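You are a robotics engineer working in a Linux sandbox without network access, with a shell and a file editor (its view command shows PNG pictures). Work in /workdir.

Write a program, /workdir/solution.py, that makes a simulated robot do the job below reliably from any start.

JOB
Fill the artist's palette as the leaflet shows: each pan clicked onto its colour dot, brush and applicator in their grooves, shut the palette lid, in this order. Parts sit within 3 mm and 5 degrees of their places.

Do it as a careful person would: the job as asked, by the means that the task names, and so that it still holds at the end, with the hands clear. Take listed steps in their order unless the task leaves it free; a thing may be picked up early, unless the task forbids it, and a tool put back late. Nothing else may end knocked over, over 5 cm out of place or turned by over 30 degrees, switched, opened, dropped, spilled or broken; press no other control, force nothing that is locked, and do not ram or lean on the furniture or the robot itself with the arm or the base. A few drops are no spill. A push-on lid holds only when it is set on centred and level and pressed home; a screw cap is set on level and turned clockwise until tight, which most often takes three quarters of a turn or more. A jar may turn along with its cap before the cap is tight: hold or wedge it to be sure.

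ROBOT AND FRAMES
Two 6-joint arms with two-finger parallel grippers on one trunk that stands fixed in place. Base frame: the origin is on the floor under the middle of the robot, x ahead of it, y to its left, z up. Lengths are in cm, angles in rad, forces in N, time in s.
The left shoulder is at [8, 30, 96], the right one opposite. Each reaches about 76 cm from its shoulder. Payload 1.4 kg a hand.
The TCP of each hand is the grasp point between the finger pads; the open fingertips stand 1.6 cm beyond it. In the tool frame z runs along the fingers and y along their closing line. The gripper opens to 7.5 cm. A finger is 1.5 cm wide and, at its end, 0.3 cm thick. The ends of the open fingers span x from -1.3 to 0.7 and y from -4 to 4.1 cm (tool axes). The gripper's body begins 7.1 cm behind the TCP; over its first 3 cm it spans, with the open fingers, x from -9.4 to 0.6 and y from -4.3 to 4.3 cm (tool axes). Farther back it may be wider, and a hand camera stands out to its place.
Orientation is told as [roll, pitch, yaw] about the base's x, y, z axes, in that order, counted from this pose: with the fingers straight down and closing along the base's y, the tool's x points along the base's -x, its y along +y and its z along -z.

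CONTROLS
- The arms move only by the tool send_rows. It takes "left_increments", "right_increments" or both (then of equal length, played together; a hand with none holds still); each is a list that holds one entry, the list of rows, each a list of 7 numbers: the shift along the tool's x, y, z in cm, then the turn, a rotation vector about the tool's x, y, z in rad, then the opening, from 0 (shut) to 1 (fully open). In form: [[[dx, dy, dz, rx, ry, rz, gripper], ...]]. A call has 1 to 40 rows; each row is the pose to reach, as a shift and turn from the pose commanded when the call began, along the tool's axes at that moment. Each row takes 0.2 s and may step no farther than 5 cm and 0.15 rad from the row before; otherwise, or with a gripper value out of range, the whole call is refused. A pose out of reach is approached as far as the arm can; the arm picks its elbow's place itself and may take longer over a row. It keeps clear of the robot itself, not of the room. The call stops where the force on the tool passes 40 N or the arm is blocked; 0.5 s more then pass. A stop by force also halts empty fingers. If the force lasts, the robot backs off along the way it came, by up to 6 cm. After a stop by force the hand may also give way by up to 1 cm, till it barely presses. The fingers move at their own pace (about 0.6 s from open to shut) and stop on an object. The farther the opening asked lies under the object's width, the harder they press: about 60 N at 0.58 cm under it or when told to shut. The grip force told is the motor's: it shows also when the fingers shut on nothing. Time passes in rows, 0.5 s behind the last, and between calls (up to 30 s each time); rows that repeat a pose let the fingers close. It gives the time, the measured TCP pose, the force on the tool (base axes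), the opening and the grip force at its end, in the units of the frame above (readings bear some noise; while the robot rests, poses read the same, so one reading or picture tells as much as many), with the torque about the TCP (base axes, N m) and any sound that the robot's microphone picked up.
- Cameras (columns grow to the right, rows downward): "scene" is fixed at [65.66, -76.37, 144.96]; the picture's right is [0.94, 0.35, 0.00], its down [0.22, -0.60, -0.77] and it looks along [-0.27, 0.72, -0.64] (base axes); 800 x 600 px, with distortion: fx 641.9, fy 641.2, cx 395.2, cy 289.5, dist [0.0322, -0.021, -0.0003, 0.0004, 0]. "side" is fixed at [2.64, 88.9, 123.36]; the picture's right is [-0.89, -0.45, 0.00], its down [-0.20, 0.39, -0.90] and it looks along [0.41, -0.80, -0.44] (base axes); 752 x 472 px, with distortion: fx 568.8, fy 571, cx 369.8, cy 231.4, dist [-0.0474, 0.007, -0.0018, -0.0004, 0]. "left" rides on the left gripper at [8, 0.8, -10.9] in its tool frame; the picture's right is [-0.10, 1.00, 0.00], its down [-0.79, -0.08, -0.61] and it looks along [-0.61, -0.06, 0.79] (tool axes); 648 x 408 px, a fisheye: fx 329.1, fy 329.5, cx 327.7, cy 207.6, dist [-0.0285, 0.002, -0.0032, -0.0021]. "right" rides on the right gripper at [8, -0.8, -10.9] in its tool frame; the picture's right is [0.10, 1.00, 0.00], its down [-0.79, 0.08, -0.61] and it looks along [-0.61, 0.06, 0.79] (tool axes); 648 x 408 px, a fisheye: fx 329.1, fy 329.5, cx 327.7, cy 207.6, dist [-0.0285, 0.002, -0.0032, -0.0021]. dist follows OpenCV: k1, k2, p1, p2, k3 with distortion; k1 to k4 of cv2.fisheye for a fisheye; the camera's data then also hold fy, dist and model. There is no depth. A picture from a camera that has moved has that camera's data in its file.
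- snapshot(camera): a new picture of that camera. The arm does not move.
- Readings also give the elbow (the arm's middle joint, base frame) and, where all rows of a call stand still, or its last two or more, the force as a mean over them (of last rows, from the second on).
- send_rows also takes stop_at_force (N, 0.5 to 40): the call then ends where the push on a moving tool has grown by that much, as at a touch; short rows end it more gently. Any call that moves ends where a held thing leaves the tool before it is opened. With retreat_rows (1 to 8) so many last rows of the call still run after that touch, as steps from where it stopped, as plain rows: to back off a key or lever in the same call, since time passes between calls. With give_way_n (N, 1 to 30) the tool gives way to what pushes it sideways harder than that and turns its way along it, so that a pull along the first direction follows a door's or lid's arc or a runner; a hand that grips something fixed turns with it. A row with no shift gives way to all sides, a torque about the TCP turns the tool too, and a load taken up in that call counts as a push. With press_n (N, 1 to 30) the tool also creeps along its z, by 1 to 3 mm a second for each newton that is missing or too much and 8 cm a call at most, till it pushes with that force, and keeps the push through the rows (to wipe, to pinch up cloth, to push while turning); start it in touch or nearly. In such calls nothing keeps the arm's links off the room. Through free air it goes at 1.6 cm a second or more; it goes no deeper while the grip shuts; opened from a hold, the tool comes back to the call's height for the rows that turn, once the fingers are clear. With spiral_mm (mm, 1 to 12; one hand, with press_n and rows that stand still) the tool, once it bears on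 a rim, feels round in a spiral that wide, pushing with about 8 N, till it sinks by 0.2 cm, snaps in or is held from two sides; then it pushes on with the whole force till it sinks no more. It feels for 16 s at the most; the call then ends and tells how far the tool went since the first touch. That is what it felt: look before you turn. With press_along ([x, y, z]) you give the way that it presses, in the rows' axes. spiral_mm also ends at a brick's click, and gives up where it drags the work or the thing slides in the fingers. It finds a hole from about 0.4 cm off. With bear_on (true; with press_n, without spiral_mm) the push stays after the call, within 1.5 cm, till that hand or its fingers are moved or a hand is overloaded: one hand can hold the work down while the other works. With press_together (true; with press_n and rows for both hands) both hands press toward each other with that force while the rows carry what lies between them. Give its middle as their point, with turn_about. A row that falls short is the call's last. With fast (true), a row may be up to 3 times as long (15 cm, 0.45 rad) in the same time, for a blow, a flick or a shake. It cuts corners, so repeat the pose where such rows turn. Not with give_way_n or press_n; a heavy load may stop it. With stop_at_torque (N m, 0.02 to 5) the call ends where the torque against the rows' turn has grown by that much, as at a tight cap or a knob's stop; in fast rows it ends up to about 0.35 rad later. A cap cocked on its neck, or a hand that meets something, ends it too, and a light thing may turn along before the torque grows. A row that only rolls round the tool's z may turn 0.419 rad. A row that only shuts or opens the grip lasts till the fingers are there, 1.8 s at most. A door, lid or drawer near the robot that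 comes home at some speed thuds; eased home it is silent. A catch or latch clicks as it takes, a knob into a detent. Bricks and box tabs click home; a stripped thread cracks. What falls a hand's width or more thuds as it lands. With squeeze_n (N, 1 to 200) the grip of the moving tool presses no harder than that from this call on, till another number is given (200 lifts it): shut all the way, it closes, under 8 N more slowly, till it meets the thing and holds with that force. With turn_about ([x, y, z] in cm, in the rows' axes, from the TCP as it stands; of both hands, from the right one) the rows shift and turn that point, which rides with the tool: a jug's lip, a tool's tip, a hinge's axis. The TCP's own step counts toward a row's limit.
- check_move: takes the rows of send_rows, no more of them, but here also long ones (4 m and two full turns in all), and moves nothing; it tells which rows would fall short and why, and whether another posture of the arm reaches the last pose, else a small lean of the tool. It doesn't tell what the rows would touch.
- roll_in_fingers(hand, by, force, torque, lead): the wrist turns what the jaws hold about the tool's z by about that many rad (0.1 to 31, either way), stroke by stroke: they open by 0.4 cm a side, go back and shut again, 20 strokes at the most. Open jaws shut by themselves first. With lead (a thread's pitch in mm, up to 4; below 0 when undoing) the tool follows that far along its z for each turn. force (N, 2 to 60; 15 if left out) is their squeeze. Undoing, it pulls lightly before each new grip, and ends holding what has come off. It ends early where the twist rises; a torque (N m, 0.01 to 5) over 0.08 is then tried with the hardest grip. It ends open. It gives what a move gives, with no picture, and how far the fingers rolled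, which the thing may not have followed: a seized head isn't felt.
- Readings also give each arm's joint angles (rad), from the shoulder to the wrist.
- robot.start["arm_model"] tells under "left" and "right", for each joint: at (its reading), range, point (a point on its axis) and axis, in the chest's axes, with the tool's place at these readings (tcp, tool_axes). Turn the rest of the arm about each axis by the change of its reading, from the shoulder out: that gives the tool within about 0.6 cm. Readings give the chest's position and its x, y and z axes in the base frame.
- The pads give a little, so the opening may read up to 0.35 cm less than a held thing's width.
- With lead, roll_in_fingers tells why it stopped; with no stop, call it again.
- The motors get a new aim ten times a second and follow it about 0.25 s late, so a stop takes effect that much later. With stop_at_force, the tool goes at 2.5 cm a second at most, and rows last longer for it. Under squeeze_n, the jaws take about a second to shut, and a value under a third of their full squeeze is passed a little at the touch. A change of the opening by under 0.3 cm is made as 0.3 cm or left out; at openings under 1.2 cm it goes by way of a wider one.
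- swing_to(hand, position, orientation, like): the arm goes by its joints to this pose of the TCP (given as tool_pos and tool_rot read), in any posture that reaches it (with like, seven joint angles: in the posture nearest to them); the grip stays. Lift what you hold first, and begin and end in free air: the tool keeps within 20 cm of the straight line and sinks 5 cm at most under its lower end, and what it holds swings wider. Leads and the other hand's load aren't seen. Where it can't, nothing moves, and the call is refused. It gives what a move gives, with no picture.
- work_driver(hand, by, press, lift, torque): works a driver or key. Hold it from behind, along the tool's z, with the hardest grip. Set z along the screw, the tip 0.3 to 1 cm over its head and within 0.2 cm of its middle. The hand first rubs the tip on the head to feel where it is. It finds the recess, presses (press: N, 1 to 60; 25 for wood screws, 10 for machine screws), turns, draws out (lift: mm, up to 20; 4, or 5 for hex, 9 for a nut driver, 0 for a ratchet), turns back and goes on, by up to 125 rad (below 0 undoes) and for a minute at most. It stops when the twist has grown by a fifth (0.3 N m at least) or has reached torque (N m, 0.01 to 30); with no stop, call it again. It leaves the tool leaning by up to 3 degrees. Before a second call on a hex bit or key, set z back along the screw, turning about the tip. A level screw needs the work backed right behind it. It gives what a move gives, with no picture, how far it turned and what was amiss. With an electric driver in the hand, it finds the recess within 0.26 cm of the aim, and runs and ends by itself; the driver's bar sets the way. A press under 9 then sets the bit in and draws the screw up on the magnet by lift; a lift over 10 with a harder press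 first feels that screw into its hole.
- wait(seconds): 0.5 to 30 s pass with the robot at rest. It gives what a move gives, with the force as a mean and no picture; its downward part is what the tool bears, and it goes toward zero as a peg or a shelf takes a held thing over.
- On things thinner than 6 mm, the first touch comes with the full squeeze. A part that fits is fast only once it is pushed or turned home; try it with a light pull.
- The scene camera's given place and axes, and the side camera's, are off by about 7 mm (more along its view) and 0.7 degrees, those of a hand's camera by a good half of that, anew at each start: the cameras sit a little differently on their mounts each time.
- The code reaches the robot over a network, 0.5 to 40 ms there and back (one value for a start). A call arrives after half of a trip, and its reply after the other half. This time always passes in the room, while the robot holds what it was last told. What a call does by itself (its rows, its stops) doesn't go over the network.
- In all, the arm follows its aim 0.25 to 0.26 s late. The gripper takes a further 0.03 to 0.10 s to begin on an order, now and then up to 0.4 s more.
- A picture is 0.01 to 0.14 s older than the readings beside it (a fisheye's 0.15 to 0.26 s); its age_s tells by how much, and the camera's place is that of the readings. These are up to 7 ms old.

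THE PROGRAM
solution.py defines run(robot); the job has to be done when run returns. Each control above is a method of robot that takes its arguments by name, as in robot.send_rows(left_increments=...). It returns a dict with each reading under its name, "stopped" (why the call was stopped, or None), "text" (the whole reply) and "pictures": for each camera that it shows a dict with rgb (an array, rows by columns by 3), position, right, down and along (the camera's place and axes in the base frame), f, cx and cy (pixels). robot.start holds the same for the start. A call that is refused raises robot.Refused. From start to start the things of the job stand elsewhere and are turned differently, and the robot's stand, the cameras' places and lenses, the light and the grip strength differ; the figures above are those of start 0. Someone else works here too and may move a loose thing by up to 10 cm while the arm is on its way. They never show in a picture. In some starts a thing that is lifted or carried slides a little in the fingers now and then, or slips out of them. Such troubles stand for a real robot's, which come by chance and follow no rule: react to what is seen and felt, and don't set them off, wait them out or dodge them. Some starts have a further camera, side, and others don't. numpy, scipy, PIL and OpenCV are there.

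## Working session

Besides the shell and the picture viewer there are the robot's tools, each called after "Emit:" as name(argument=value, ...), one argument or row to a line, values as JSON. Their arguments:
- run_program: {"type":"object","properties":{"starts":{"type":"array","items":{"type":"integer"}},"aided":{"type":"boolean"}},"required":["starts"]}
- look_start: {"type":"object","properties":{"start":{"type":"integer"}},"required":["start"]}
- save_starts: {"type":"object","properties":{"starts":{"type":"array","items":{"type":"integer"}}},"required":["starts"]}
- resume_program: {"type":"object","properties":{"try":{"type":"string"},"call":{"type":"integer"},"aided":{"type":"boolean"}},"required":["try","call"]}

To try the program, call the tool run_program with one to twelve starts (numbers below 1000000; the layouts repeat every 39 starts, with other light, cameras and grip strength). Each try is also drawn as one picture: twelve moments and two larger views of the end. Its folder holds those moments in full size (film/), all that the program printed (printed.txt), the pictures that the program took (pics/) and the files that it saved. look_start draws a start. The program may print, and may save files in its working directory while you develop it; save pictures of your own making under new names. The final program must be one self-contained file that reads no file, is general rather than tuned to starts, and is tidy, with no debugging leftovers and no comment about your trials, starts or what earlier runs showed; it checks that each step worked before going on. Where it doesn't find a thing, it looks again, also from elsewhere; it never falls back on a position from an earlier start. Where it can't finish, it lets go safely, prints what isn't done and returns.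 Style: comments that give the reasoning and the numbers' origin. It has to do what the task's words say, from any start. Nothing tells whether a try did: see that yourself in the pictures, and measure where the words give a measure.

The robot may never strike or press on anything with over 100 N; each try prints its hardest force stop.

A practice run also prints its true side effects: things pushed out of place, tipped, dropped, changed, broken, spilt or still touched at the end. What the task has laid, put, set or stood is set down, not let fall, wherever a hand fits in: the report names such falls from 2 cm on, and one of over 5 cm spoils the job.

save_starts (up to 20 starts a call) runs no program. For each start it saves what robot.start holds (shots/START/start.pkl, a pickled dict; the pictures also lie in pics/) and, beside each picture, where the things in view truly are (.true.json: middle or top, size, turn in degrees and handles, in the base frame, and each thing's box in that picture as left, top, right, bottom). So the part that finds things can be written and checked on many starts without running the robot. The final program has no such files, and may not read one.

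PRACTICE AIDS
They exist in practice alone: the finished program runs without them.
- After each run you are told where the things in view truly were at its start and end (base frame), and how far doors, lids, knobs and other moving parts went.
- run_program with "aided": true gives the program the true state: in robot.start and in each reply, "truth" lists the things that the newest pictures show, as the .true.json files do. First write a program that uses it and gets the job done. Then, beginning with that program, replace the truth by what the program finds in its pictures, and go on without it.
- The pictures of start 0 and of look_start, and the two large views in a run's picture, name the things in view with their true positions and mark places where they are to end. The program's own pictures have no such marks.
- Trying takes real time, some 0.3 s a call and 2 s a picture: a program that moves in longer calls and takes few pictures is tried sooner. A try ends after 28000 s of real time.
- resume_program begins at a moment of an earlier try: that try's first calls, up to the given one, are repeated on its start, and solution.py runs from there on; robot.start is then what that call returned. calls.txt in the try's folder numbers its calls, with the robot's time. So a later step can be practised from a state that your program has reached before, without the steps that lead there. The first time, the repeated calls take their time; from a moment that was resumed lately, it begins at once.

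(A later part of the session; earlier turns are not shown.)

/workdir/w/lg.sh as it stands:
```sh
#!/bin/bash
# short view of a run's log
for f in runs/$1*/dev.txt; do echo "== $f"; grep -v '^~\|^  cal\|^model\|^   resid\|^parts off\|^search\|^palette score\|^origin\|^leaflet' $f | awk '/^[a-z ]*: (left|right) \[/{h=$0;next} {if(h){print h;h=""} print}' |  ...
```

Emit:
run_program(
  starts=[156,157,158,159,160,161,162,163,164,165],
  aided=true,
)

```text
start 156: the program ran to its end; ended at 1534 s after 696 calls; force stops 0; side effects: none; picture: runs/026_start156/film.png
truly, at the start (base frame, cm): palette brush middle [47.9, 39.2, 74.6], turned 166.0 degrees; shadow applicator middle [25.7, 26.2, 74.5], turned -30.0 degrees; cream eye shadow pan middle [54.8, 21.8, 74.5], turned 30.0 degrees; beige eye shadow pan middle [44.7, -24.5, 74.5], turned -179.0 degrees; orange eye shadow pan middle [36.1, 46.2, 74.5], turned -142.0 degrees; brown eye shadow pan middle [44.2, -18.0, 74.5], turned -25.0 degrees; pink eye shadow pan middle [27.8, -4.7, 74.5], turned -124.0 degrees; red eye shadow pan middle [47.8, 31.6, 74.5], turned -156.0 degrees; purple eye shadow pan middle [35.1, -23.2, 74.5], turned 54.0 degrees; black eye shadow pan middle [44.2, 24.3, 74.5], turned 49.0 degrees; yellow eye shadow pan middle [38.2, -14.1, 74.5], turned -132.0 degrees; green eye shadow pan middle [34.6, 37.9, 74.5], turned -54.0 degrees; teal eye shadow pan middle [68.5, -14.7, 74.5], turned -40.0 degrees; blue eye shadow pan middle [25.2, 18.4, 74.5], turned 97.0 degrees; pink blusher pan middle [42.5, -34.2, 74.5], turned 136.0 degrees; orange blusher pan middle [37.7, -41.5, 74.5], turned -16.0 degrees
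truly, at the end (base frame, cm): palette brush middle [35.1, 9.6, 75.5], turned -90.0 degrees; shadow applicator middle [35.1, -2.7, 75.4], turned 90.0 degrees; cream eye shadow pan middle [47.5, 14.8, 75.5], turned -105.0 degrees; beige eye shadow pan middle [47.5, 10.6, 75.5], turned -74.0 degrees; orange eye shadow pan middle [47.5, 6.4, 75.5], turned 143.0 degrees; brown eye shadow pan middle [47.5, 2.2, 75.5], turned 110.0 degrees; pink eye shadow pan middle [43.3, 14.8, 75.5], turned -78.0 degrees; red eye shadow pan middle [43.3, 10.6, 75.5], turned 174.0 degrees; purple eye shadow pan middle [43.3, 6.4, 75.5], turned -173.0 degrees; black eye shadow pan middle [43.3, 2.2, 75.5], turned 33.0 degrees; yellow eye shadow pan middle [39.1, 14.8, 75.5], turned 139.0 degrees; green eye shadow pan middle [39.1, 10.6, 75.5], turned -99.0 degrees; teal eye shadow pan middle [39.1, 6.4, 75.5], turned -11.0 degrees; blue eye shadow pan middle [39.1, 2.2, 75.5], turned 112.0 degrees; pink blusher pan middle [47.5, -3.7, 75.5], turned -90.0 degrees; orange blusher pan middle [43.3, -3.7, 75.5], turned 91.0 degrees
The palette is filled and shut.

start 157: the program ran to its end; ended at 1288 s after 610 calls; force stops 0; side effects: none; picture: runs/026_start157/film.png
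truly, at the start (base frame, cm): palette brush middle [43.3, 33.2, 74.6], turned -128.0 degrees; shadow applicator middle [55.1, 25.5, 74.5], turned 130.0 degrees; cream eye shadow pan middle [32.1, 37.5, 74.5], turned -143.0 degrees; beige eye shadow pan middle [30.8, -14.0, 74.5], turned 98.0 degrees; orange eye shadow pan middle [32.9, 27.7, 74.5], turned -81.0 degrees; brown eye shadow pan middle [28.6, -2.2, 74.5], turned 57.0 degrees; pink eye shadow pan middle [29.3, 9.4, 74.5], turned -180.0 degrees; red eye shadow pan middle [31.1, 20.9, 74.5], turned -63.0 degrees; purple eye shadow pan middle [34.1, -31.5, 74.5], turned 5.0 degrees; black eye shadow pan middle [48.6, 42.9, 74.5], turned -102.0 degrees; yellow eye shadow pan middle [55.6, -14.3, 74.5], turned 141.0 degrees; green eye shadow pan middle [29.9, 14.3, 74.5], turned -170.0 degrees; teal eye shadow pan middle [46.2, -24.6, 74.5], turned -167.0 degrees; blue eye shadow pan middle [40.6, 52.7, 74.5], turned 5.0 degrees; pink blusher pan middle [48.4, -17.2, 74.5], turned -44.0 degrees; orange blusher pan middle [67.3, -14.7, 74.5], turned 42.0 degrees
truly, at the end (base frame, cm): palette brush middle [40.2, 9.7, 75.5], turned -90.0 degrees; shadow applicator middle [40.3, -2.5, 75.4], turned -90.0 degrees; cream eye shadow pan middle [52.6, 14.9, 75.5], turned 97.0 degrees; beige eye shadow pan middle [52.6, 10.7, 75.5], turned 113.0 degrees; orange eye shadow pan middle [52.6, 6.5, 75.5], turned 12.0 degrees; brown eye shadow pan middle [52.6, 2.3, 75.5], turned -32.0 degrees; pink eye shadow pan middle [48.4, 14.9, 75.5], turned -135.0 degrees; red eye shadow pan middle [48.4, 10.7, 75.5], turned -108.0 degrees; purple eye shadow pan middle [48.4, 6.5, 75.5], turned 169.0 degrees; black eye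 shadow pan middle [48.4, 2.3, 75.5], turned -44.0 degrees; yellow eye shadow pan middle [44.2, 14.9, 75.5], turned -160.0 degrees; green eye shadow pan middle [44.2, 10.7, 75.5], turned -171.0 degrees; teal eye shadow pan middle [44.2, 6.5, 75.5], turned -18.0 degrees; blue eye shadow pan middle [44.2, 2.3, 75.5], turned -70.0 degrees; pink blusher pan middle [52.6, -3.6, 75.5], turned 90.0 degrees; orange blusher pan middle [48.4, -3.6, 75.5], turned -89.0 degrees
The palette is filled and shut.

start 158: the program ran to its end; ended at 1541 s after 702 calls; force stops 0; side effects: none; picture: runs/026_start158/film.png
truly, at the start (base frame, cm): palette brush middle [44.4, 32.3, 74.6], turned -173.0 degrees; shadow applicator middle [59.3, 21.1, 74.5], turned 36.0 degrees; cream eye shadow pan middle [34.4, 4.7, 74.5], turned 35.0 degrees; beige eye shadow pan middle [67.5, -18.1, 74.5], turned 178.0 degrees; orange eye shadow pan middle [42.7, 22.4, 74.5], turned 165.0 degrees; brown eye shadow pan middle [70.4, -33.4, 74.5], turned 23.0 degrees; pink eye shadow pan middle [40.0, -38.3, 74.5], turned 148.0 degrees; red eye shadow pan middle [50.5, 26.3, 74.5], turned 63.0 degrees; purple eye shadow pan middle [55.6, -29.3, 74.5], turned -13.0 degrees; black eye shadow pan middle [39.0, 38.7, 74.5], turned -177.0 degrees; yellow eye shadow pan middle [57.0, -35.9, 74.5], turned -88.0 degrees; green eye shadow pan middle [34.6, -5.5, 74.5], turned -75.0 degrees; teal eye shadow pan middle [52.0, -40.5, 74.5], turned -114.0 degrees; blue eye shadow pan middle [47.2, 14.7, 74.5], turned -104.0 degrees; pink blusher pan middle [35.6, -33.4, 74.5], turned 3.0 degrees; orange blusher pan middle [49.5, -50.1, 74.5], turned 44.0 degrees
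truly, at the end (base frame, cm): palette brush middle [45.2, -0.4, 75.5], turned -90.0 degrees; shadow applicator middle [45.1, -12.5, 75.4], turned -90.0 degrees; cream eye shadow pan middle [57.5, 4.9, 75.5], turned -116.0 degrees; beige eye shadow pan middle [57.5, 0.7, 75.5], turned -78.0 degrees; orange eye shadow pan middle [57.5, -3.5, 75.5], turned -120.0 degrees; brown eye shadow pan middle [57.5, -7.7, 75.5], turned -63.0 degrees; pink eye shadow pan middle [53.3, 4.9, 75.5], turned 87.0 degrees; red eye shadow pan middle [53.3, 0.7, 75.5], turned 106.0 degrees; purple eye shadow pan middle [53.3, -3.5, 75.5], turned -29.0 degrees; black eye shadow pan middle [53.3, -7.7, 75.5], turned 3.0 degrees; yellow eye shadow pan middle [49.1, 4.9, 75.5], turned -59.0 degrees; green eye shadow pan middle [49.1, 0.7, 75.5], turned 35.0 degrees; teal eye shadow pan middle [49.1, -3.5, 75.5], turned -148.0 degrees; blue eye shadow pan middle [49.1, -7.7, 75.5], turned 47.0 degrees; pink blusher pan middle [57.5, -13.6, 75.5], turned -90.0 degrees; orange blusher pan middle [53.3, -13.6, 75.5], turned -90.0 degrees
The palette is filled and shut.

start 159: the program ran to its end; ended at 1280 s after 609 calls; force stops 0; side effects: none; picture: runs/026_start159/film.png
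truly, at the start (base frame, cm): palette brush middle [43.2, 38.7, 74.6], turned 35.0 degrees; shadow applicator middle [23.5, 36.7, 74.5], turned 106.0 degrees; cream eye shadow pan middle [28.3, 40.3, 74.5], turned 160.0 degrees; beige eye shadow pan middle [21.6, -0.7, 74.5], turned 173.0 degrees; orange eye shadow pan middle [24.2, 23.5, 74.5], turned -54.0 degrees; brown eye shadow pan middle [36.3, -18.6, 74.5], turned -89.0 degrees; pink eye shadow pan middle [59.5, -4.3, 74.5], turned 15.0 degrees; red eye shadow pan middle [27.2, 52.5, 74.5], turned 113.0 degrees; purple eye shadow pan middle [42.5, -3.9, 74.5], turned 20.0 degrees; black eye shadow pan middle [38.4, 62.0, 74.5], turned -96.0 degrees; yellow eye shadow pan middle [38.6, -25.3, 74.5], turned 169.0 degrees; green eye shadow pan middle [34.5, 36.5, 74.5], turned 168.0 degrees; teal eye shadow pan middle [30.4, -2.8, 74.5], turned -7.0 degrees; blue eye shadow pan middle [18.7, 17.5, 74.5], turned -56.0 degrees; pink blusher pan middle [47.7, -18.9, 74.5], turned 28.0 degrees; orange blusher pan middle [41.6, -10.9, 74.5], turned 85.0 degrees
truly, at the end (base frame, cm): palette brush middle [30.1, 19.6, 75.5], turned -90.0 degrees; shadow applicator middle [30.1, 7.5, 75.4], turned -90.0 degrees; cream eye shadow pan middle [42.6, 24.9, 75.5], turned 86.0 degrees; beige eye shadow pan middle [42.6, 20.7, 75.5], turned 128.0 degrees; orange eye shadow pan middle [42.6, 16.5, 75.5], turned -131.0 degrees; brown eye shadow pan middle [42.6, 12.3, 75.5], turned -178.0 degrees; pink eye shadow pan middle [38.4, 24.9, 75.5], turned 120.0 degrees; red eye shadow pan middle [38.4, 20.7, 75.5], turned 37.0 degrees; purple eye shadow pan middle [38.4, 16.5, 75.5], turned 110.0 degrees; black eye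 shadow pan middle [38.4, 12.3, 75.5], turned -97.0 degrees; yellow eye shadow pan middle [34.2, 24.9, 75.5], turned 169.0 degrees; green eye shadow pan middle [34.2, 20.7, 75.5], turned 123.0 degrees; teal eye shadow pan middle [34.2, 16.5, 75.5], turned 24.0 degrees; blue eye shadow pan middle [34.2, 12.3, 75.5], turned -71.0 degrees; pink blusher pan middle [42.6, 6.4, 75.5], turned -90.0 degrees; orange blusher pan middle [38.4, 6.4, 75.5], turned -89.0 degrees
The palette is filled and shut.

start 160: the program ran to its end; ended at 1616 s after 752 calls; force stops 0; side effects: none; picture: runs/026_start160/film.png
truly, at the start (base frame, cm): palette brush middle [35.1, 19.9, 74.6], turned 19.0 degrees; shadow applicator middle [45.6, 44.2, 74.5], turned -163.0 degrees; cream eye shadow pan middle [30.3, 31.8, 74.5], turned -55.0 degrees; beige eye shadow pan middle [23.3, -9.8, 74.5], turned 149.0 degrees; orange eye shadow pan middle [25.0, 25.6, 74.5], turned 45.0 degrees; brown eye shadow pan middle [58.6, -16.8, 74.5], turned 111.0 degrees; pink eye shadow pan middle [63.4, -27.0, 74.5], turned -59.0 degrees; red eye shadow pan middle [51.7, 28.8, 74.5], turned 14.0 degrees; purple eye shadow pan middle [52.4, -17.3, 74.5], turned 161.0 degrees; black eye shadow pan middle [48.0, 34.0, 74.5], turned 8.0 degrees; yellow eye shadow pan middle [41.7, -25.5, 74.5], turned -131.0 degrees; green eye shadow pan middle [51.6, 22.6, 74.5], turned 160.0 degrees; teal eye shadow pan middle [25.6, -21.7, 74.5], turned 131.0 degrees; blue eye shadow pan middle [41.9, 31.3, 74.5], turned 176.0 degrees; pink blusher pan middle [34.8, -22.6, 74.5], turned 162.0 degrees; orange blusher pan middle [32.4, -30.0, 74.5], turned -80.0 degrees
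truly, at the end (base frame, cm): palette brush middle [35.1, 4.7, 75.5], turned -90.0 degrees; shadow applicator middle [35.2, -7.6, 75.4], turned 90.0 degrees; cream eye shadow pan middle [47.6, 9.9, 75.5], turned -115.0 degrees; beige eye shadow pan middle [47.6, 5.7, 75.5], turned 105.0 degrees; orange eye shadow pan middle [47.6, 1.5, 75.5], turned -60.0 degrees; brown eye shadow pan middle [47.6, -2.7, 75.5], turned -39.0 degrees; pink eye shadow pan middle [43.4, 9.9, 75.5], turned -136.0 degrees; red eye shadow pan middle [43.4, 5.7, 75.5], turned -17.0 degrees; purple eye shadow pan middle [43.4, 1.5, 75.5], turned 161.0 degrees; black eye shadow pan middle [43.4, -2.7, 75.5], turned -126.0 degrees; yellow eye shadow pan middle [39.2, 9.9, 75.5], turned 170.0 degrees; green eye shadow pan middle [39.2, 5.7, 75.5], turned 175.0 degrees; teal eye shadow pan middle [39.2, 1.5, 75.5], turned 116.0 degrees; blue eye shadow pan middle [39.2, -2.7, 75.5], turned 130.0 degrees; pink blusher pan middle [47.6, -8.6, 75.5], turned -90.0 degrees; orange blusher pan middle [43.4, -8.6, 75.5], turned 90.0 degrees
brown blusher: it has not gone home
brown blusher: it has not gone home
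The palette is filled and shut.

start 161: the program ran to its end; ended at 1424 s after 666 calls; force stops 0; side effects: none; picture: runs/026_start161/film.png
truly, at the start (base frame, cm): palette brush middle [40.7, 52.4, 74.6], turned -61.0 degrees; shadow applicator middle [52.9, 42.6, 74.5], turned 153.0 degrees; cream eye shadow pan middle [33.8, 43.4, 74.5], turned -176.0 degrees; beige eye shadow pan middle [67.2, -4.6, 74.5], turned 56.0 degrees; orange eye shadow pan middle [34.3, 16.7, 74.5], turned 21.0 degrees; brown eye shadow pan middle [66.2, -20.6, 74.5], turned -41.0 degrees; pink eye shadow pan middle [47.0, -14.6, 74.5], turned 21.0 degrees; red eye shadow pan middle [64.6, 37.7, 74.5], turned 40.0 degrees; purple eye shadow pan middle [32.5, 4.5, 74.5], turned -178.0 degrees; black eye shadow pan middle [37.8, 34.6, 74.5], turned -134.0 degrees; yellow eye shadow pan middle [44.8, -6.0, 74.5], turned 139.0 degrees; green eye shadow pan middle [49.7, 36.1, 74.5], turned 85.0 degrees; teal eye shadow pan middle [36.1, 9.7, 74.5], turned -159.0 degrees; blue eye shadow pan middle [55.2, 36.3, 74.5], turned 97.0 degrees; pink blusher pan middle [38.8, -5.2, 74.5], turned -95.0 degrees; orange blusher pan middle [40.1, -19.8, 74.5], turned -52.0 degrees
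truly, at the end (base frame, cm): palette brush middle [45.1, 19.5, 75.5], turned -90.0 degrees; shadow applicator middle [45.1, 7.4, 75.4], turned -90.0 degrees; cream eye shadow pan middle [57.6, 24.8, 75.5], turned 34.0 degrees; beige eye shadow pan middle [57.6, 20.6, 75.5], turned -154.0 degrees; orange eye shadow pan middle [57.5, 16.4, 75.5], turned -84.0 degrees; brown eye shadow pan middle [57.5, 12.2, 75.5], turned 122.0 degrees; pink eye shadow pan middle [53.4, 24.8, 75.5], turned -7.0 degrees; red eye shadow pan middle [53.4, 20.6, 75.5], turned 114.0 degrees; purple eye shadow pan middle [53.3, 16.4, 75.5], turned 107.0 degrees; black eye shadow pan middle [53.3, 12.2, 75.5], turned 90.0 degrees; yellow eye shadow pan middle [49.2, 24.9, 75.5], turned 4.0 degrees; green eye shadow pan middle [49.2, 20.7, 75.5], turned 85.0 degrees; teal eye shadow pan middle [49.1, 16.5, 75.5], turned -143.0 degrees; blue eye shadow pan middle [49.1, 12.3, 75.5], turned 66.0 degrees; pink blusher pan middle [57.5, 6.3, 75.5], turned 90.0 degrees; orange blusher pan middle [53.3, 6.3, 75.5], turned 90.0 degrees
The palette is filled and shut.

start 162: the program ran to its end; ended at 1810 s after 785 calls; force stops 0; side effects: none; picture: runs/026_start162/film.png
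truly, at the start (base frame, cm): palette brush middle [43.8, 36.4, 74.6], turned -128.0 degrees; shadow applicator middle [35.5, 28.9, 74.5], turned 107.0 degrees; cream eye shadow pan middle [35.4, 6.9, 74.5], turned 49.0 degrees; beige eye shadow pan middle [34.3, -7.4, 74.5], turned -168.0 degrees; orange eye shadow pan middle [50.8, 26.7, 74.5], turned 167.0 degrees; brown eye shadow pan middle [70.4, -15.9, 74.5], turned -92.0 degrees; pink eye shadow pan middle [53.2, -25.0, 74.5], turned -27.0 degrees; red eye shadow pan middle [38.4, 18.5, 74.5], turned 44.0 degrees; purple eye shadow pan middle [67.4, -23.4, 74.5], turned 82.0 degrees; black eye shadow pan middle [64.6, 12.0, 74.5], turned -104.0 degrees; yellow eye shadow pan middle [40.1, -12.7, 74.5], turned -85.0 degrees; green eye shadow pan middle [65.2, 28.7, 74.5], turned 74.0 degrees; teal eye shadow pan middle [48.8, -12.6, 74.5], turned 79.0 degrees; blue eye shadow pan middle [55.1, 44.4, 74.5], turned 38.0 degrees; pink blusher pan middle [53.6, -12.9, 74.5], turned 87.0 degrees; orange blusher pan middle [35.7, -0.1, 74.5], turned 16.0 degrees
truly, at the end (base frame, cm): palette brush middle [45.1, 9.6, 75.5], turned -90.0 degrees; shadow applicator middle [45.1, -2.5, 75.4], turned -91.0 degrees; cream eye shadow pan middle [57.5, 14.9, 75.5], turned -177.0 degrees; beige eye shadow pan middle [57.5, 10.7, 75.5], turned -80.0 degrees; orange eye shadow pan middle [57.5, 6.5, 75.5], turned -178.0 degrees; brown eye shadow pan middle [57.5, 2.3, 75.5], turned -164.0 degrees; pink eye shadow pan middle [53.3, 14.9, 75.5], turned 107.0 degrees; red eye shadow pan middle [53.3, 10.7, 75.5], turned 132.0 degrees; purple eye shadow pan middle [53.3, 6.5, 75.5], turned -116.0 degrees; black eye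 shadow pan middle [53.3, 2.3, 75.5], turned 0.0 degrees; yellow eye shadow pan middle [49.1, 14.9, 75.5], turned 110.0 degrees; green eye shadow pan middle [49.1, 10.7, 75.5], turned -167.0 degrees; teal eye shadow pan middle [49.1, 6.5, 75.5], turned 166.0 degrees; blue eye shadow pan middle [49.1, 2.3, 75.5], turned 157.0 degrees; pink blusher pan middle [57.6, -3.6, 75.5], turned -90.0 degrees; orange blusher pan middle [53.4, -3.6, 75.5], turned -90.0 degrees
The palette is filled and shut.

start 163: the program ran to its end; ended at 1661 s after 743 calls; force stops 0; side effects: none; picture: runs/026_start163/film.png
truly, at the start (base frame, cm): palette brush middle [31.9, 36.6, 74.6], turned -92.0 degrees; shadow applicator middle [38.6, 35.8, 74.5], turned -6.0 degrees; cream eye shadow pan middle [36.7, 3.7, 74.5], turned -38.0 degrees; beige eye shadow pan middle [51.3, -13.7, 74.5], turned -32.0 degrees; orange eye shadow pan middle [58.9, 31.5, 74.5], turned 53.0 degrees; brown eye shadow pan middle [39.6, -20.3, 74.5], turned -145.0 degrees; pink eye shadow pan middle [36.4, -2.9, 74.5], turned 79.0 degrees; red eye shadow pan middle [41.7, 43.2, 74.5], turned -12.0 degrees; purple eye shadow pan middle [58.1, -32.4, 74.5], turned 15.0 degrees; black eye shadow pan middle [48.0, 24.7, 74.5], turned 96.0 degrees; yellow eye shadow pan middle [66.7, -10.5, 74.5], turned 13.0 degrees; green eye shadow pan middle [64.2, 26.7, 74.5], turned -35.0 degrees; teal eye shadow pan middle [47.2, -27.6, 74.5], turned 148.0 degrees; blue eye shadow pan middle [59.2, 41.0, 74.5], turned -169.0 degrees; pink blusher pan middle [58.7, -19.3, 74.5], turned -125.0 degrees; orange blusher pan middle [48.0, -36.6, 74.5], turned 66.0 degrees
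truly, at the end (base frame, cm): palette brush middle [45.0, 9.5, 75.5], turned -90.0 degrees; shadow applicator middle [45.1, -2.6, 75.4], turned 90.0 degrees; cream eye shadow pan middle [57.5, 14.9, 75.5], turned 93.0 degrees; beige eye shadow pan middle [57.5, 10.7, 75.5], turned 147.0 degrees; orange eye shadow pan middle [57.5, 6.5, 75.5], turned 37.0 degrees; brown eye shadow pan middle [57.5, 2.3, 75.5], turned -116.0 degrees; pink eye shadow pan middle [53.3, 14.9, 75.5], turned 169.0 degrees; red eye shadow pan middle [53.3, 10.7, 75.5], turned 35.0 degrees; purple eye shadow pan middle [53.3, 6.5, 75.5], turned -165.0 degrees; black eye shadow pan middle [53.3, 2.3, 75.5], turned -175.0 degrees; yellow eye shadow pan middle [49.1, 14.9, 75.5], turned 29.0 degrees; green eye shadow pan middle [49.1, 10.7, 75.5], turned -95.0 degrees; teal eye shadow pan middle [49.1, 6.5, 75.5], turned -3.0 degrees; blue eye shadow pan middle [49.1, 2.3, 75.5], turned 130.0 degrees; pink blusher pan middle [57.5, -3.6, 75.5], turned 90.0 degrees; orange blusher pan middle [53.3, -3.6, 75.5], turned -90.0 degrees
The palette is filled and shut.

start 164: the program ran to its end; ended at 1515 s after 687 calls; force stops 0; side effects: none; picture: runs/026_start164/film.png
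truly, at the start (base frame, cm): palette brush middle [29.9, 37.4, 74.6], turned 57.0 degrees; shadow applicator middle [47.9, 25.1, 74.5], turned 10.0 degrees; cream eye shadow pan middle [45.3, 45.2, 74.5], turned 146.0 degrees; beige eye shadow pan middle [53.6, -36.9, 74.5], turned 10.0 degrees; orange eye shadow pan middle [30.2, 17.2, 74.5], turned -9.0 degrees; brown eye shadow pan middle [56.2, -13.9, 74.5], turned 121.0 degrees; pink eye shadow pan middle [35.8, -36.7, 74.5], turned -142.0 degrees; red eye shadow pan middle [29.7, 6.8, 74.5], turned -161.0 degrees; purple eye shadow pan middle [30.4, 1.7, 74.5], turned -108.0 degrees; black eye shadow pan middle [39.9, 27.8, 74.5], turned -160.0 degrees; yellow eye shadow pan middle [31.5, -17.5, 74.5], turned -124.0 degrees; green eye shadow pan middle [58.9, 25.9, 74.5], turned 26.0 degrees; teal eye shadow pan middle [35.2, -41.9, 74.5], turned -52.0 degrees; blue eye shadow pan middle [56.9, 41.7, 74.5], turned -19.0 degrees; pink blusher pan middle [66.2, -15.6, 74.5], turned 19.0 degrees; orange blusher pan middle [51.8, -22.4, 74.5], turned 69.0 degrees
truly, at the end (base frame, cm): palette brush middle [40.2, 9.6, 75.5], turned -90.0 degrees; shadow applicator middle [40.2, -2.5, 75.4], turned -90.0 degrees; cream eye shadow pan middle [52.6, 14.9, 75.5], turned -154.0 degrees; beige eye shadow pan middle [52.6, 10.7, 75.5], turned -153.0 degrees; orange eye shadow pan middle [52.6, 6.5, 75.5], turned 110.0 degrees; brown eye shadow pan middle [52.6, 2.3, 75.5], turned 135.0 degrees; pink eye shadow pan middle [48.4, 14.9, 75.5], turned -67.0 degrees; red eye shadow pan middle [48.4, 10.7, 75.5], turned -102.0 degrees; purple eye shadow pan middle [48.4, 6.5, 75.5], turned -3.0 degrees; black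 eye shadow pan middle [48.4, 2.3, 75.5], turned -86.0 degrees; yellow eye shadow pan middle [44.2, 14.9, 75.5], turned 159.0 degrees; green eye shadow pan middle [44.2, 10.7, 75.5], turned 146.0 degrees; teal eye shadow pan middle [44.2, 6.5, 75.5], turned 130.0 degrees; blue eye shadow pan middle [44.2, 2.3, 75.5], turned 131.0 degrees; pink blusher pan middle [52.6, -3.6, 75.5], turned -90.0 degrees; orange blusher pan middle [48.4, -3.6, 75.5], turned -90.0 degrees
The palette is filled and shut.

start 165: the program ran to its end; ended at 1192 s after 569 calls; force stops 0; side effects: none; picture: runs/026_start165/film.png
truly, at the start (base frame, cm): palette brush middle [44.2, 41.5, 74.6], turned -87.0 degrees; shadow applicator middle [43.8, 29.0, 74.5], turned 8.0 degrees; cream eye shadow pan middle [26.3, 24.7, 74.5], turned -86.0 degrees; beige eye shadow pan middle [47.5, -16.6, 74.5], turned -114.0 degrees; orange eye shadow pan middle [20.3, 17.2, 74.5], turned -58.0 degrees; brown eye shadow pan middle [47.7, -25.8, 74.5], turned 41.0 degrees; pink eye shadow pan middle [35.4, -15.0, 74.5], turned 91.0 degrees; red eye shadow pan middle [34.4, 24.0, 74.5], turned 73.0 degrees; purple eye shadow pan middle [54.3, -17.0, 74.5], turned -99.0 degrees; black eye shadow pan middle [37.7, 34.7, 74.5], turned 146.0 degrees; yellow eye shadow pan middle [52.7, -31.9, 74.5], turned -19.0 degrees; green eye shadow pan middle [29.5, 29.8, 74.5], turned 16.0 degrees; teal eye shadow pan middle [46.5, -34.7, 74.5], turned -127.0 degrees; blue eye shadow pan middle [21.6, 41.1, 74.5], turned -132.0 degrees; pink blusher pan middle [24.9, -23.6, 74.5], turned 34.0 degrees; orange blusher pan middle [28.9, -30.6, 74.5], turned 114.0 degrees
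truly, at the end (base frame, cm): palette brush middle [30.2, 9.6, 75.5], turned -90.0 degrees; shadow applicator middle [30.2, -2.6, 75.4], turned -90.0 degrees; cream eye shadow pan middle [42.6, 14.9, 75.5], turned -100.0 degrees; beige eye shadow pan middle [42.6, 10.7, 75.5], turned -144.0 degrees; orange eye shadow pan middle [42.6, 6.5, 75.5], turned -149.0 degrees; brown eye shadow pan middle [42.6, 2.3, 75.5], turned 160.0 degrees; pink eye shadow pan middle [38.4, 14.9, 75.5], turned -133.0 degrees; red eye shadow pan middle [38.4, 10.7, 75.5], turned 57.0 degrees; purple eye shadow pan middle [38.4, 6.5, 75.5], turned -70.0 degrees; black eye shadow pan middle [38.4, 2.3, 75.5], turned 101.0 degrees; yellow eye shadow pan middle [34.2, 14.9, 75.5], turned -124.0 degrees; green eye shadow pan middle [34.2, 10.7, 75.5], turned -15.0 degrees; teal eye shadow pan middle [34.2, 6.5, 75.5], turned -82.0 degrees; blue eye shadow pan middle [34.2, 2.3, 75.5], turned 152.0 degrees; pink blusher pan middle [42.6, -3.6, 75.5], turned -90.0 degrees; orange blusher pan middle [38.4, -3.6, 75.5], turned -90.0 degrees
The palette is filled and shut.
```

```bash
cd /workdir; w/lg.sh 026_start160 200 60; for s in 156 157 158 159 161 162 163 164 165; do echo "== $s"; grep -h 'SETBACK\|STOP\|HEARD [^s]\|not there\|push 3\|rakes\|^lid\|inspect' runs/026_start$s/dev.txt | grep -v '^~' | cut -c1-110; done
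```

```text
== runs/026_start160/dev.txt
beige pan: left [-20. -20.] tilt -3 skew 0.00 to home t=293
  bearing at -0.21 [vs truth [-0.01 -0.05 -0.06] tilt 0]
pink pan: right [ 20. -37.] tilt -15 skew 0.00 to home t=472
  bearing at -0.19 [vs truth [-0.09 -0.04 -0.04] tilt 1]
black pan: left [ 5. 24.] tilt 0 skew 0.00 to home t=648
  bearing at -0.17 [vs truth [-0.01 -0.13 -0.02] tilt 0]
brown blusher: right [  9. -49.] tilt -3 skew 0.00 to home t=1178
  released after 3: err [-0.12 -0.1  -0.    0.02] share 0.57 
  push 23 heard 
  push 30 heard 
  push 36 heard 
SETBACK brown blusher: it has not gone home 
brown blusher: right [-19. -10.] tilt -3 skew 0.00 to home t=1266
  push 23 heard 
  push 30 heard 
  push 36 heard 
SETBACK brown blusher: it has not gone home 
brown blusher: right [-19. -10.] tilt -12 skew 0.00 to home t=1373
  bearing at -0.02 
  held at [ 0.13 -0.05  0.5   0.28] share 0.38 inhand [-0.05 -0.13 -0.   -0.37] model [-0.01 -0.07  0.12] 
brush: left [-9. 10.] tilt 0 skew -0.00 to home t=1078
  stick proud -0.00 [vs truth [-0.04 -0.25  0.  ] a0.0 tilt 0]
applicator: left [ 2. 35.] tilt 6 skew -0.00 to home t=1473
  stick proud 0.02 [vs truth [-0.14 -0.15 -0.03] a0.0 tilt 0]
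inspect brush [0.   0.06 0.   0.  ] 30.9
inspect applicator [0.   0.04 0.   0.  ] 43.7
lid 130 to 70: right [ 17.69 -20.42  11.63   1.46   0.95   3.28]
  clasp 74.2 score 0.50
lid 74 to 10: left [ 3.73  1.24 14.9  -0.94  0.76 -2.07]
HEARD thud t=1608.7
  clasp -1.8 score 0.44
END t=1616 real=1084 done 17 pictures 139
== 156
lid 130 to 97: right [ 18.05 -20.52  12.05   1.53   1.44   0.41]
lid 102 to 82: left [11.35  1.29 16.01 -1.43  0.9  -0.  ]
lid 89 to 130: right [  7.5  -20.36  16.01   1.23   1.45   0.3 ]
inspect brush [0.   0.06 0.   0.  ] 24.5
inspect applicator [ 0.   -0.02  0.    0.  ] 32.7
lid 130 to 70: left [17.39  1.09 11.27 -1.41  0.87 -3.35]
lid 75 to 10: right [  3.93 -21.    14.63   0.75   0.85   1.94]
HEARD thud t=1526.9
== 157
inspect brush [0.   0.12 0.   0.  ] 44.7
inspect applicator [0.   0.12 0.   0.  ] 47.7
lid 130 to 70: right [ 17.71 -20.    11.66   1.33   1.59   0.14]
lid 71 to 10: left [ 2.92  0.32 14.91 -0.18  0.83 -1.73]
HEARD thud t=1281.5
== 158
lid 130 to 82: right [ 17.78 -20.25  11.73   1.14   1.62   0.34]
lid 84 to 130: right [  6.04 -20.4   16.01   1.24   1.46   0.28]
  spot: green pan not there False
inspect brush [0.   0.06 0.   0.  ] 26.4
inspect applicator [0.   0.16 0.   0.  ] 25.4
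lid 130 to 70: right [ 17.7  -19.97  11.63   1.2    1.57   0.17]
lid 71 to 10: right [  2.93 -19.85  14.88   0.06   0.77  -1.57]
HEARD thud t=1535.0
== 159
inspect brush [ 0.   -0.02  0.    0.  ] 25.8
inspect applicator [0.   0.08 0.   0.  ] 50.8
lid 130 to 70: right [ 17.72 -20.01  11.66   1.71   1.36   0.19]
lid 75 to 10: right [  3.71 -20.    15.24   1.27   0.89   2.03]
HEARD thud t=1266.5
== 161
inspect brush [ 0. -0.  0.  0.] 36.7
inspect applicator [0.   0.12 0.   0.  ] 41.3
lid 130 to 70: left [17.69  0.39 11.63 -0.96  1.57 -0.28]
lid 69 to 9: right [  2.2  -19.84  14.63   0.45   0.8   -1.38]
HEARD thud t=1417.4
== 162
lid 130 to 82: right [ 16.67 -20.06  10.41   1.1    1.55   0.45]
lid 82 to 14: right [  5.72 -20.49  15.26   1.17   0.91   2.29]
lid 74 to 130: right [  3.45 -19.87  15.04   0.97   1.59   0.25]
inspect brush [0.   0.08 0.   0.  ] 33.6
inspect applicator [0.   0.08 0.   0.  ] 45.3
lid 130 to 70: right [ 17.66 -20.05  11.6    1.07   1.43   0.28]
lid 70 to 10: left [ 2.36  0.45 14.88 -0.    0.84  1.57]
HEARD thud t=1803.6
== 163
inspect brush [ 0.   -0.14  0.    0.  ] 27.7
inspect applicator [0.   0.08 0.   0.  ] 42.7
lid 130 to 70: right [ 17.65 -19.9   11.58   1.02   1.57   0.32]
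lid 66 to 80: left [ 1.14  1.52 15.56 -0.54  0.32 -2.06]
lid 73 to 10: left [ 3.43  0.3  15.03 -0.38  0.85 -1.75]
HEARD thud t=1654.4
== 164
inspect brush [0.   0.02 0.   0.  ] 28.9
inspect applicator [0.   0.14 0.   0.  ] 37.0
lid 130 to 70: right [ 17.65 -19.9   11.58   1.44   1.53   0.13]
lid 76 to 10: left [ 4.14  0.29 15.19  0.07  0.78 -1.59]
HEARD thud t=1509.4
== 165
  push 30 heard snap
inspect brush [ 0.   -0.02  0.    0.  ] 30.8
inspect applicator [0. 0. 0. 0.] 30.9
lid 130 to 70: left [17.64  0.31 11.57 -1.49  0.63 -0.12]
lid 75 to 13: left [ 3.86  0.39 15.24 -1.11  0.99 -2.09]
HEARD thud t=1184.4
```

```bash
cd /workdir; awk '/^brown blusher: right/{p=1} /^brush:/{p=0} p' runs/026_start160/dev.txt | grep -v 'settle err' | cut -c1-170 | head -90; cat w/q1.py
```

```text
brown blusher: right [  9. -49.] tilt -3 skew 0.00 to home t=1178
~  picture 104 t=1183 real=826
~  spot moved [ 0.06 -0.   -0.   -0.01] 
~  gripped gap 2.64 miss [ 0.04  0.   -0.32]
~  picture 105 t=1199 real=835
~  palette share 0.76 0.81
~  held at [-0.26 -0.52  0.8   0.29] share 0.73 inhand [ 0.22  0.04 -0.04 -0.01] model [-0.11 -0.18 -0.02] 
~  picture 106 t=1209 real=841
~  palette share 0.81 0.81
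~  held at [-0.03 -0.03  0.76 -0.41] share 0.77 inhand [ 0.01  0.   -0.04 -0.09] model [-0.11 -0.18 -0.01] 
~  picture 107 t=1212 real=845
~  palette share 0.73 0.77
~  bearing at -0.26 
~  held at [-0.22 -0.12  0.2   0.05] share 0.71 inhand [ 0.02  0.   -0.04  0.16] model [-0.07 -0.15  0.09] 
~  picture 108 t=1215 real=848
~  palette share 0.80 0.81
  released after 3: err [-0.12 -0.1  -0.    0.02] share 0.57 
~  push 16 heard 
  push 23 heard 
  push 30 heard 
  push 36 heard 
SETBACK brown blusher: it has not gone home 
brown blusher: right [ -5. -19.] tilt -12 skew 0.00 to [-19.  -10.2] t=1240
~  picture 109 t=1246 real=865
~  spot moved [ 0.05  0.33 -0.   -0.01] 
~  gripped gap 4.74 miss [-0.2  -0.   -0.23]
brown blusher: right [-19. -10.] tilt -3 skew 0.00 to home t=1266
~  picture 110 t=1270 real=876
~  spot moved [-0.1  -0.38 -0.    0.02] 
~  gripped gap 4.74 miss [-0.01  0.   -0.16]
~  picture 111 t=1288 real=885
~  palette share 0.80 0.85
~  held at [ 0.09 -0.08  0.5  -0.25] share 0.80 inhand [ 0.06  0.05 -0.16 -0.45] model [ 0.02 -0.17 -0.01] 
~  picture 112 t=1304 real=894
~  palette share 0.82 0.83
~  held at [ 0.14  0.07  0.8  -0.52] share 0.89 inhand [ 0.04 -0.   -0.07 -0.46] model [ 0.   -0.14  0.01] 
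~  picture 113 t=1319 real=903
~  palette share 0.85 0.83
~  held at [-0.05 -0.01  0.65 -0.08] share 0.88 inhand [ 0.02 -0.   -0.03 -0.06] model [ 0.   -0.17  0.01] 
~  picture 114 t=1322 real=906
~  palette share 0.81 0.80
~  bearing at -0.28 
~  held at [-0.08 -0.04  0.18 -0.  ] share 0.91 inhand [ 0.02  0.   -0.04  0.08] model [-0.05 -0.14  0.07] 
~  picture 115 t=1325 real=909
~  palette share 0.89 0.89
~  released after 7: err [ 0.07 -0.03  0.   -0.  ] share 0.55 
~  push 16 heard 
  push 23 heard 
  push 30 heard 
  push 36 heard 
SETBACK brown blusher: it has not gone home 
brown blusher: right [ -4. -19.] tilt -3 skew 0.00 to [-19.   -10.05] t=1350
~  picture 116 t=1356 real=927
~  spot moved [-0.25  0.19 -0.   -0.02] 
~  gripped gap 2.7 miss [-0.04  0.    0.  ]
brown blusher: right [-19. -10.] tilt -12 skew 0.00 to home t=1373
~  picture 117 t=1381 real=938
~  spot moved [-0.21 -0.04 -0.   -0.01] 
~  gripped gap 4.74 miss [ 0.05 -0.   -0.2 ]
~  picture 118 t=1393 real=945
~  palette share 0.84 0.81
~  held at [ 0.04 -0.01  0.69  0.87] share 0.34 inhand [ 0.05  0.08 -0.01  0.65] model [ 0.12 -0.13 -0.03] 
~  picture 119 t=1395 real=947
~  palette share 0.83 0.82
  bearing at -0.02 
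  held at [ 0.13 -0.05  0.5   0.28] share 0.38 inhand [-0.05 -0.13 -0.   -0.37] model [-0.01 -0.07  0.12] 
~  picture 120 t=1412 real=959
~  palette share 0.83 0.82
~  held at [0.02 0.02 0.57 0.47] share 0.48 inhand [ 0.05  0.12 -0.04  0.44] model [ 0.11 -0.13 -0.02] 
~  picture 121 t=1415 real=962
~  palette share 0.81 0.82
~  bearing at -0.40 
~  held at [ 0.11  0.05 -0.01  0.74] share 0.50 inhand [ 0.03 -0.03 -0.11  0.34] model [-0.05 -0.05  0.09] 
~  picture 122 t=1418 real=966
~  palette share 0.87 0.89
~  released after 11: err [ 0.07 -0.02 -0.    0.01] share 0.48 
~HEARD snap t=1424.7
~  push 16 heard snap
from off import *
ims=[];lab=[]
for a in sys.argv[1:]:
    r,k=a.split(':'); D=loadrun(r); ims.append(runview(D,int(k))[1].rgb[...,::-1].clip(0,255).astype(np.uint8)); lab.append(a)
mont(ims,min(3,len(ims)),labels=lab)
```

```bash
cd /workdir/w; python q1.py 026_start160:107 026_start160:108 026_start160:109 026_start160:114 026_start160:115 026_start160:116; awk '/^brown blusher: right/{p=1} /^brush:/{p=0} p' ../runs/026_start160/dev.txt | grep -n 'settle err\|push\|released' | cut -c1-130 | head -40
```

```text
2:~  settle err [ 0.12  0.19 -0.07 -0.16] lag [ 0.14 -0.04  0.92 -0.66  0.22  0.22]
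5:~  settle err [-0.03 -0.02 -0.11 -0.06] lag [ 0.15 -0.01  0.59 -0.29  0.18  0.17]
7:~  settle err [-0.19 -0.13  0.06  0.26] lag [ 0.31  0.48 -0.17  0.09  0.38  0.58]
11:~  settle err [0.05 0.   0.01 0.02] lag [ 0.21  0.3   0.29 -0.39  0.11  0.51]
12:~  settle err [ 0.08 -0.04  0.04  0.02] lag [ 0.36  0.09  0.8  -0.94  0.19  0.67]
13:~  settle err [-0.03 -0.03 -0.01 -0.34] lag [ 0.33  0.33  0.32 -0.47  0.14  0.3 ]
23:  released after 3: err [-0.12 -0.1  -0.    0.02] share 0.57 
24:~  settle err [-0.01  0.09 -0.    0.03] lag [ 0.31  0.26  0.38 -0.43  0.37  0.31]
25:~  push 16 heard 
26:  push 23 heard 
27:  push 30 heard 
28:  push 36 heard 
31:~  settle err [ 0.09  0.05 -0.03  0.17] lag [ 0.22  0.22  0.49 -0.28  0.21  0.36]
34:~  settle err [-0.09  0.02  0.03  0.05] lag [ 0.16  0.02  0.84 -0.75  0.27  0.36]
36:~  settle err [-0.06 -0.18 -0.1  -0.05] lag [ 0.3   0.41 -0.02 -0.03  0.52  0.5 ]
38:~  settle err [ 0.1  -0.2  -0.11 -0.14] lag [ 0.5   0.27 -0.15 -0.02  0.34  0.55]
41:~  settle err [-0.06  0.14  0.19  0.18] lag [ 0.22  0.47  0.05 -0.28  0.15  0.44]
42:~  settle err [ 0.05  0.05  0.05 -0.13] lag [ 0.29  0.5   0.15 -0.3   0.21  0.38]
44:~  settle err [ 0.01  0.03 -0.13  0.29] lag [ 0.2   0.21  0.35 -0.27  0.14  0.58]
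48:~  settle err [-0.02  0.02 -0.07 -0.19] lag [ 0.16  0.1   0.36 -0.24  0.09  0.34]
49:~  settle err [ 0.05 -0.01  0.03  0.15] lag [ 0.23  0.18  0.3  -0.12  0.18  0.57]
50:~  settle err [-0.01  0.01  0.11 -0.07] lag [ 0.16  0.27  0.41 -0.36  0.04  0.42]
51:~  settle err [-0.06  0.01 -0.09  0.02] lag [ 0.23  0.05  0.53 -0.47  0.32  0.53]
52:~  settle err [ 0.12  0.05  0.04 -0.18] lag [ 0.21 -0.06  0.89 -0.63  0.18  0.32]
56:~  settle err [-0.19  0.    0.01  0.22] lag [ 0.02  0.04  0.68 -0.74  0.08  0.34]
57:~  settle err [ 0.08 -0.15 -0.11 -0.02] lag [ 0.31 -0.03  0.53 -0.48  0.24  0.63]
58:~  settle err [-0.02  0.17  0.03 -0.12] lag [ 0.05 -0.04  0.67 -0.5   0.11  0.24]
59:~  settle err [ 0.05 -0.1   0.11 -0.13] lag [ 0.26  0.23  0.46 -0.42  0.22  0.32]
60:~  settle err [-0.07  0.02 -0.11  0.11] lag [ 0.11  0.39 -0.08  0.15  0.04  0.27]
70:~  released after 7: err [ 0.07 -0.03  0.   -0.  ] share 0.55 
71:~  settle err [-0.03 -0.04 -0.1  -0.01] lag [ 0.22  0.3  -0.2   0.3   0.22  0.38]
72:~  push 16 heard 
73:  push 23 heard 
74:  push 30 heard 
75:  push 36 heard 
78:~  settle err [0.09 0.06 0.13 0.07] lag [ 0.2   0.23  0.24 -0.06  0.16  0.44]
81:~  settle err [-0.09 -0.04  0.12  0.08] lag [ 0.21  0.53  0.03 -0.18  0.27  0.53]
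83:~  settle err [ 0.04 -0.1  -0.06 -0.32] lag [ 0.33  0.37  0.08 -0.26  0.2   0.32]
85:~  settle err [ 0.01  0.06 -0.03  0.16] lag [ 0.28  0.3   0.14 -0.14  0.23  0.44]
88:~  settle err [ 0.01 -0.06 -0.06 -0.24] lag [ 0.42  0.32 -0.11  0.13  0.36  0.36]
```

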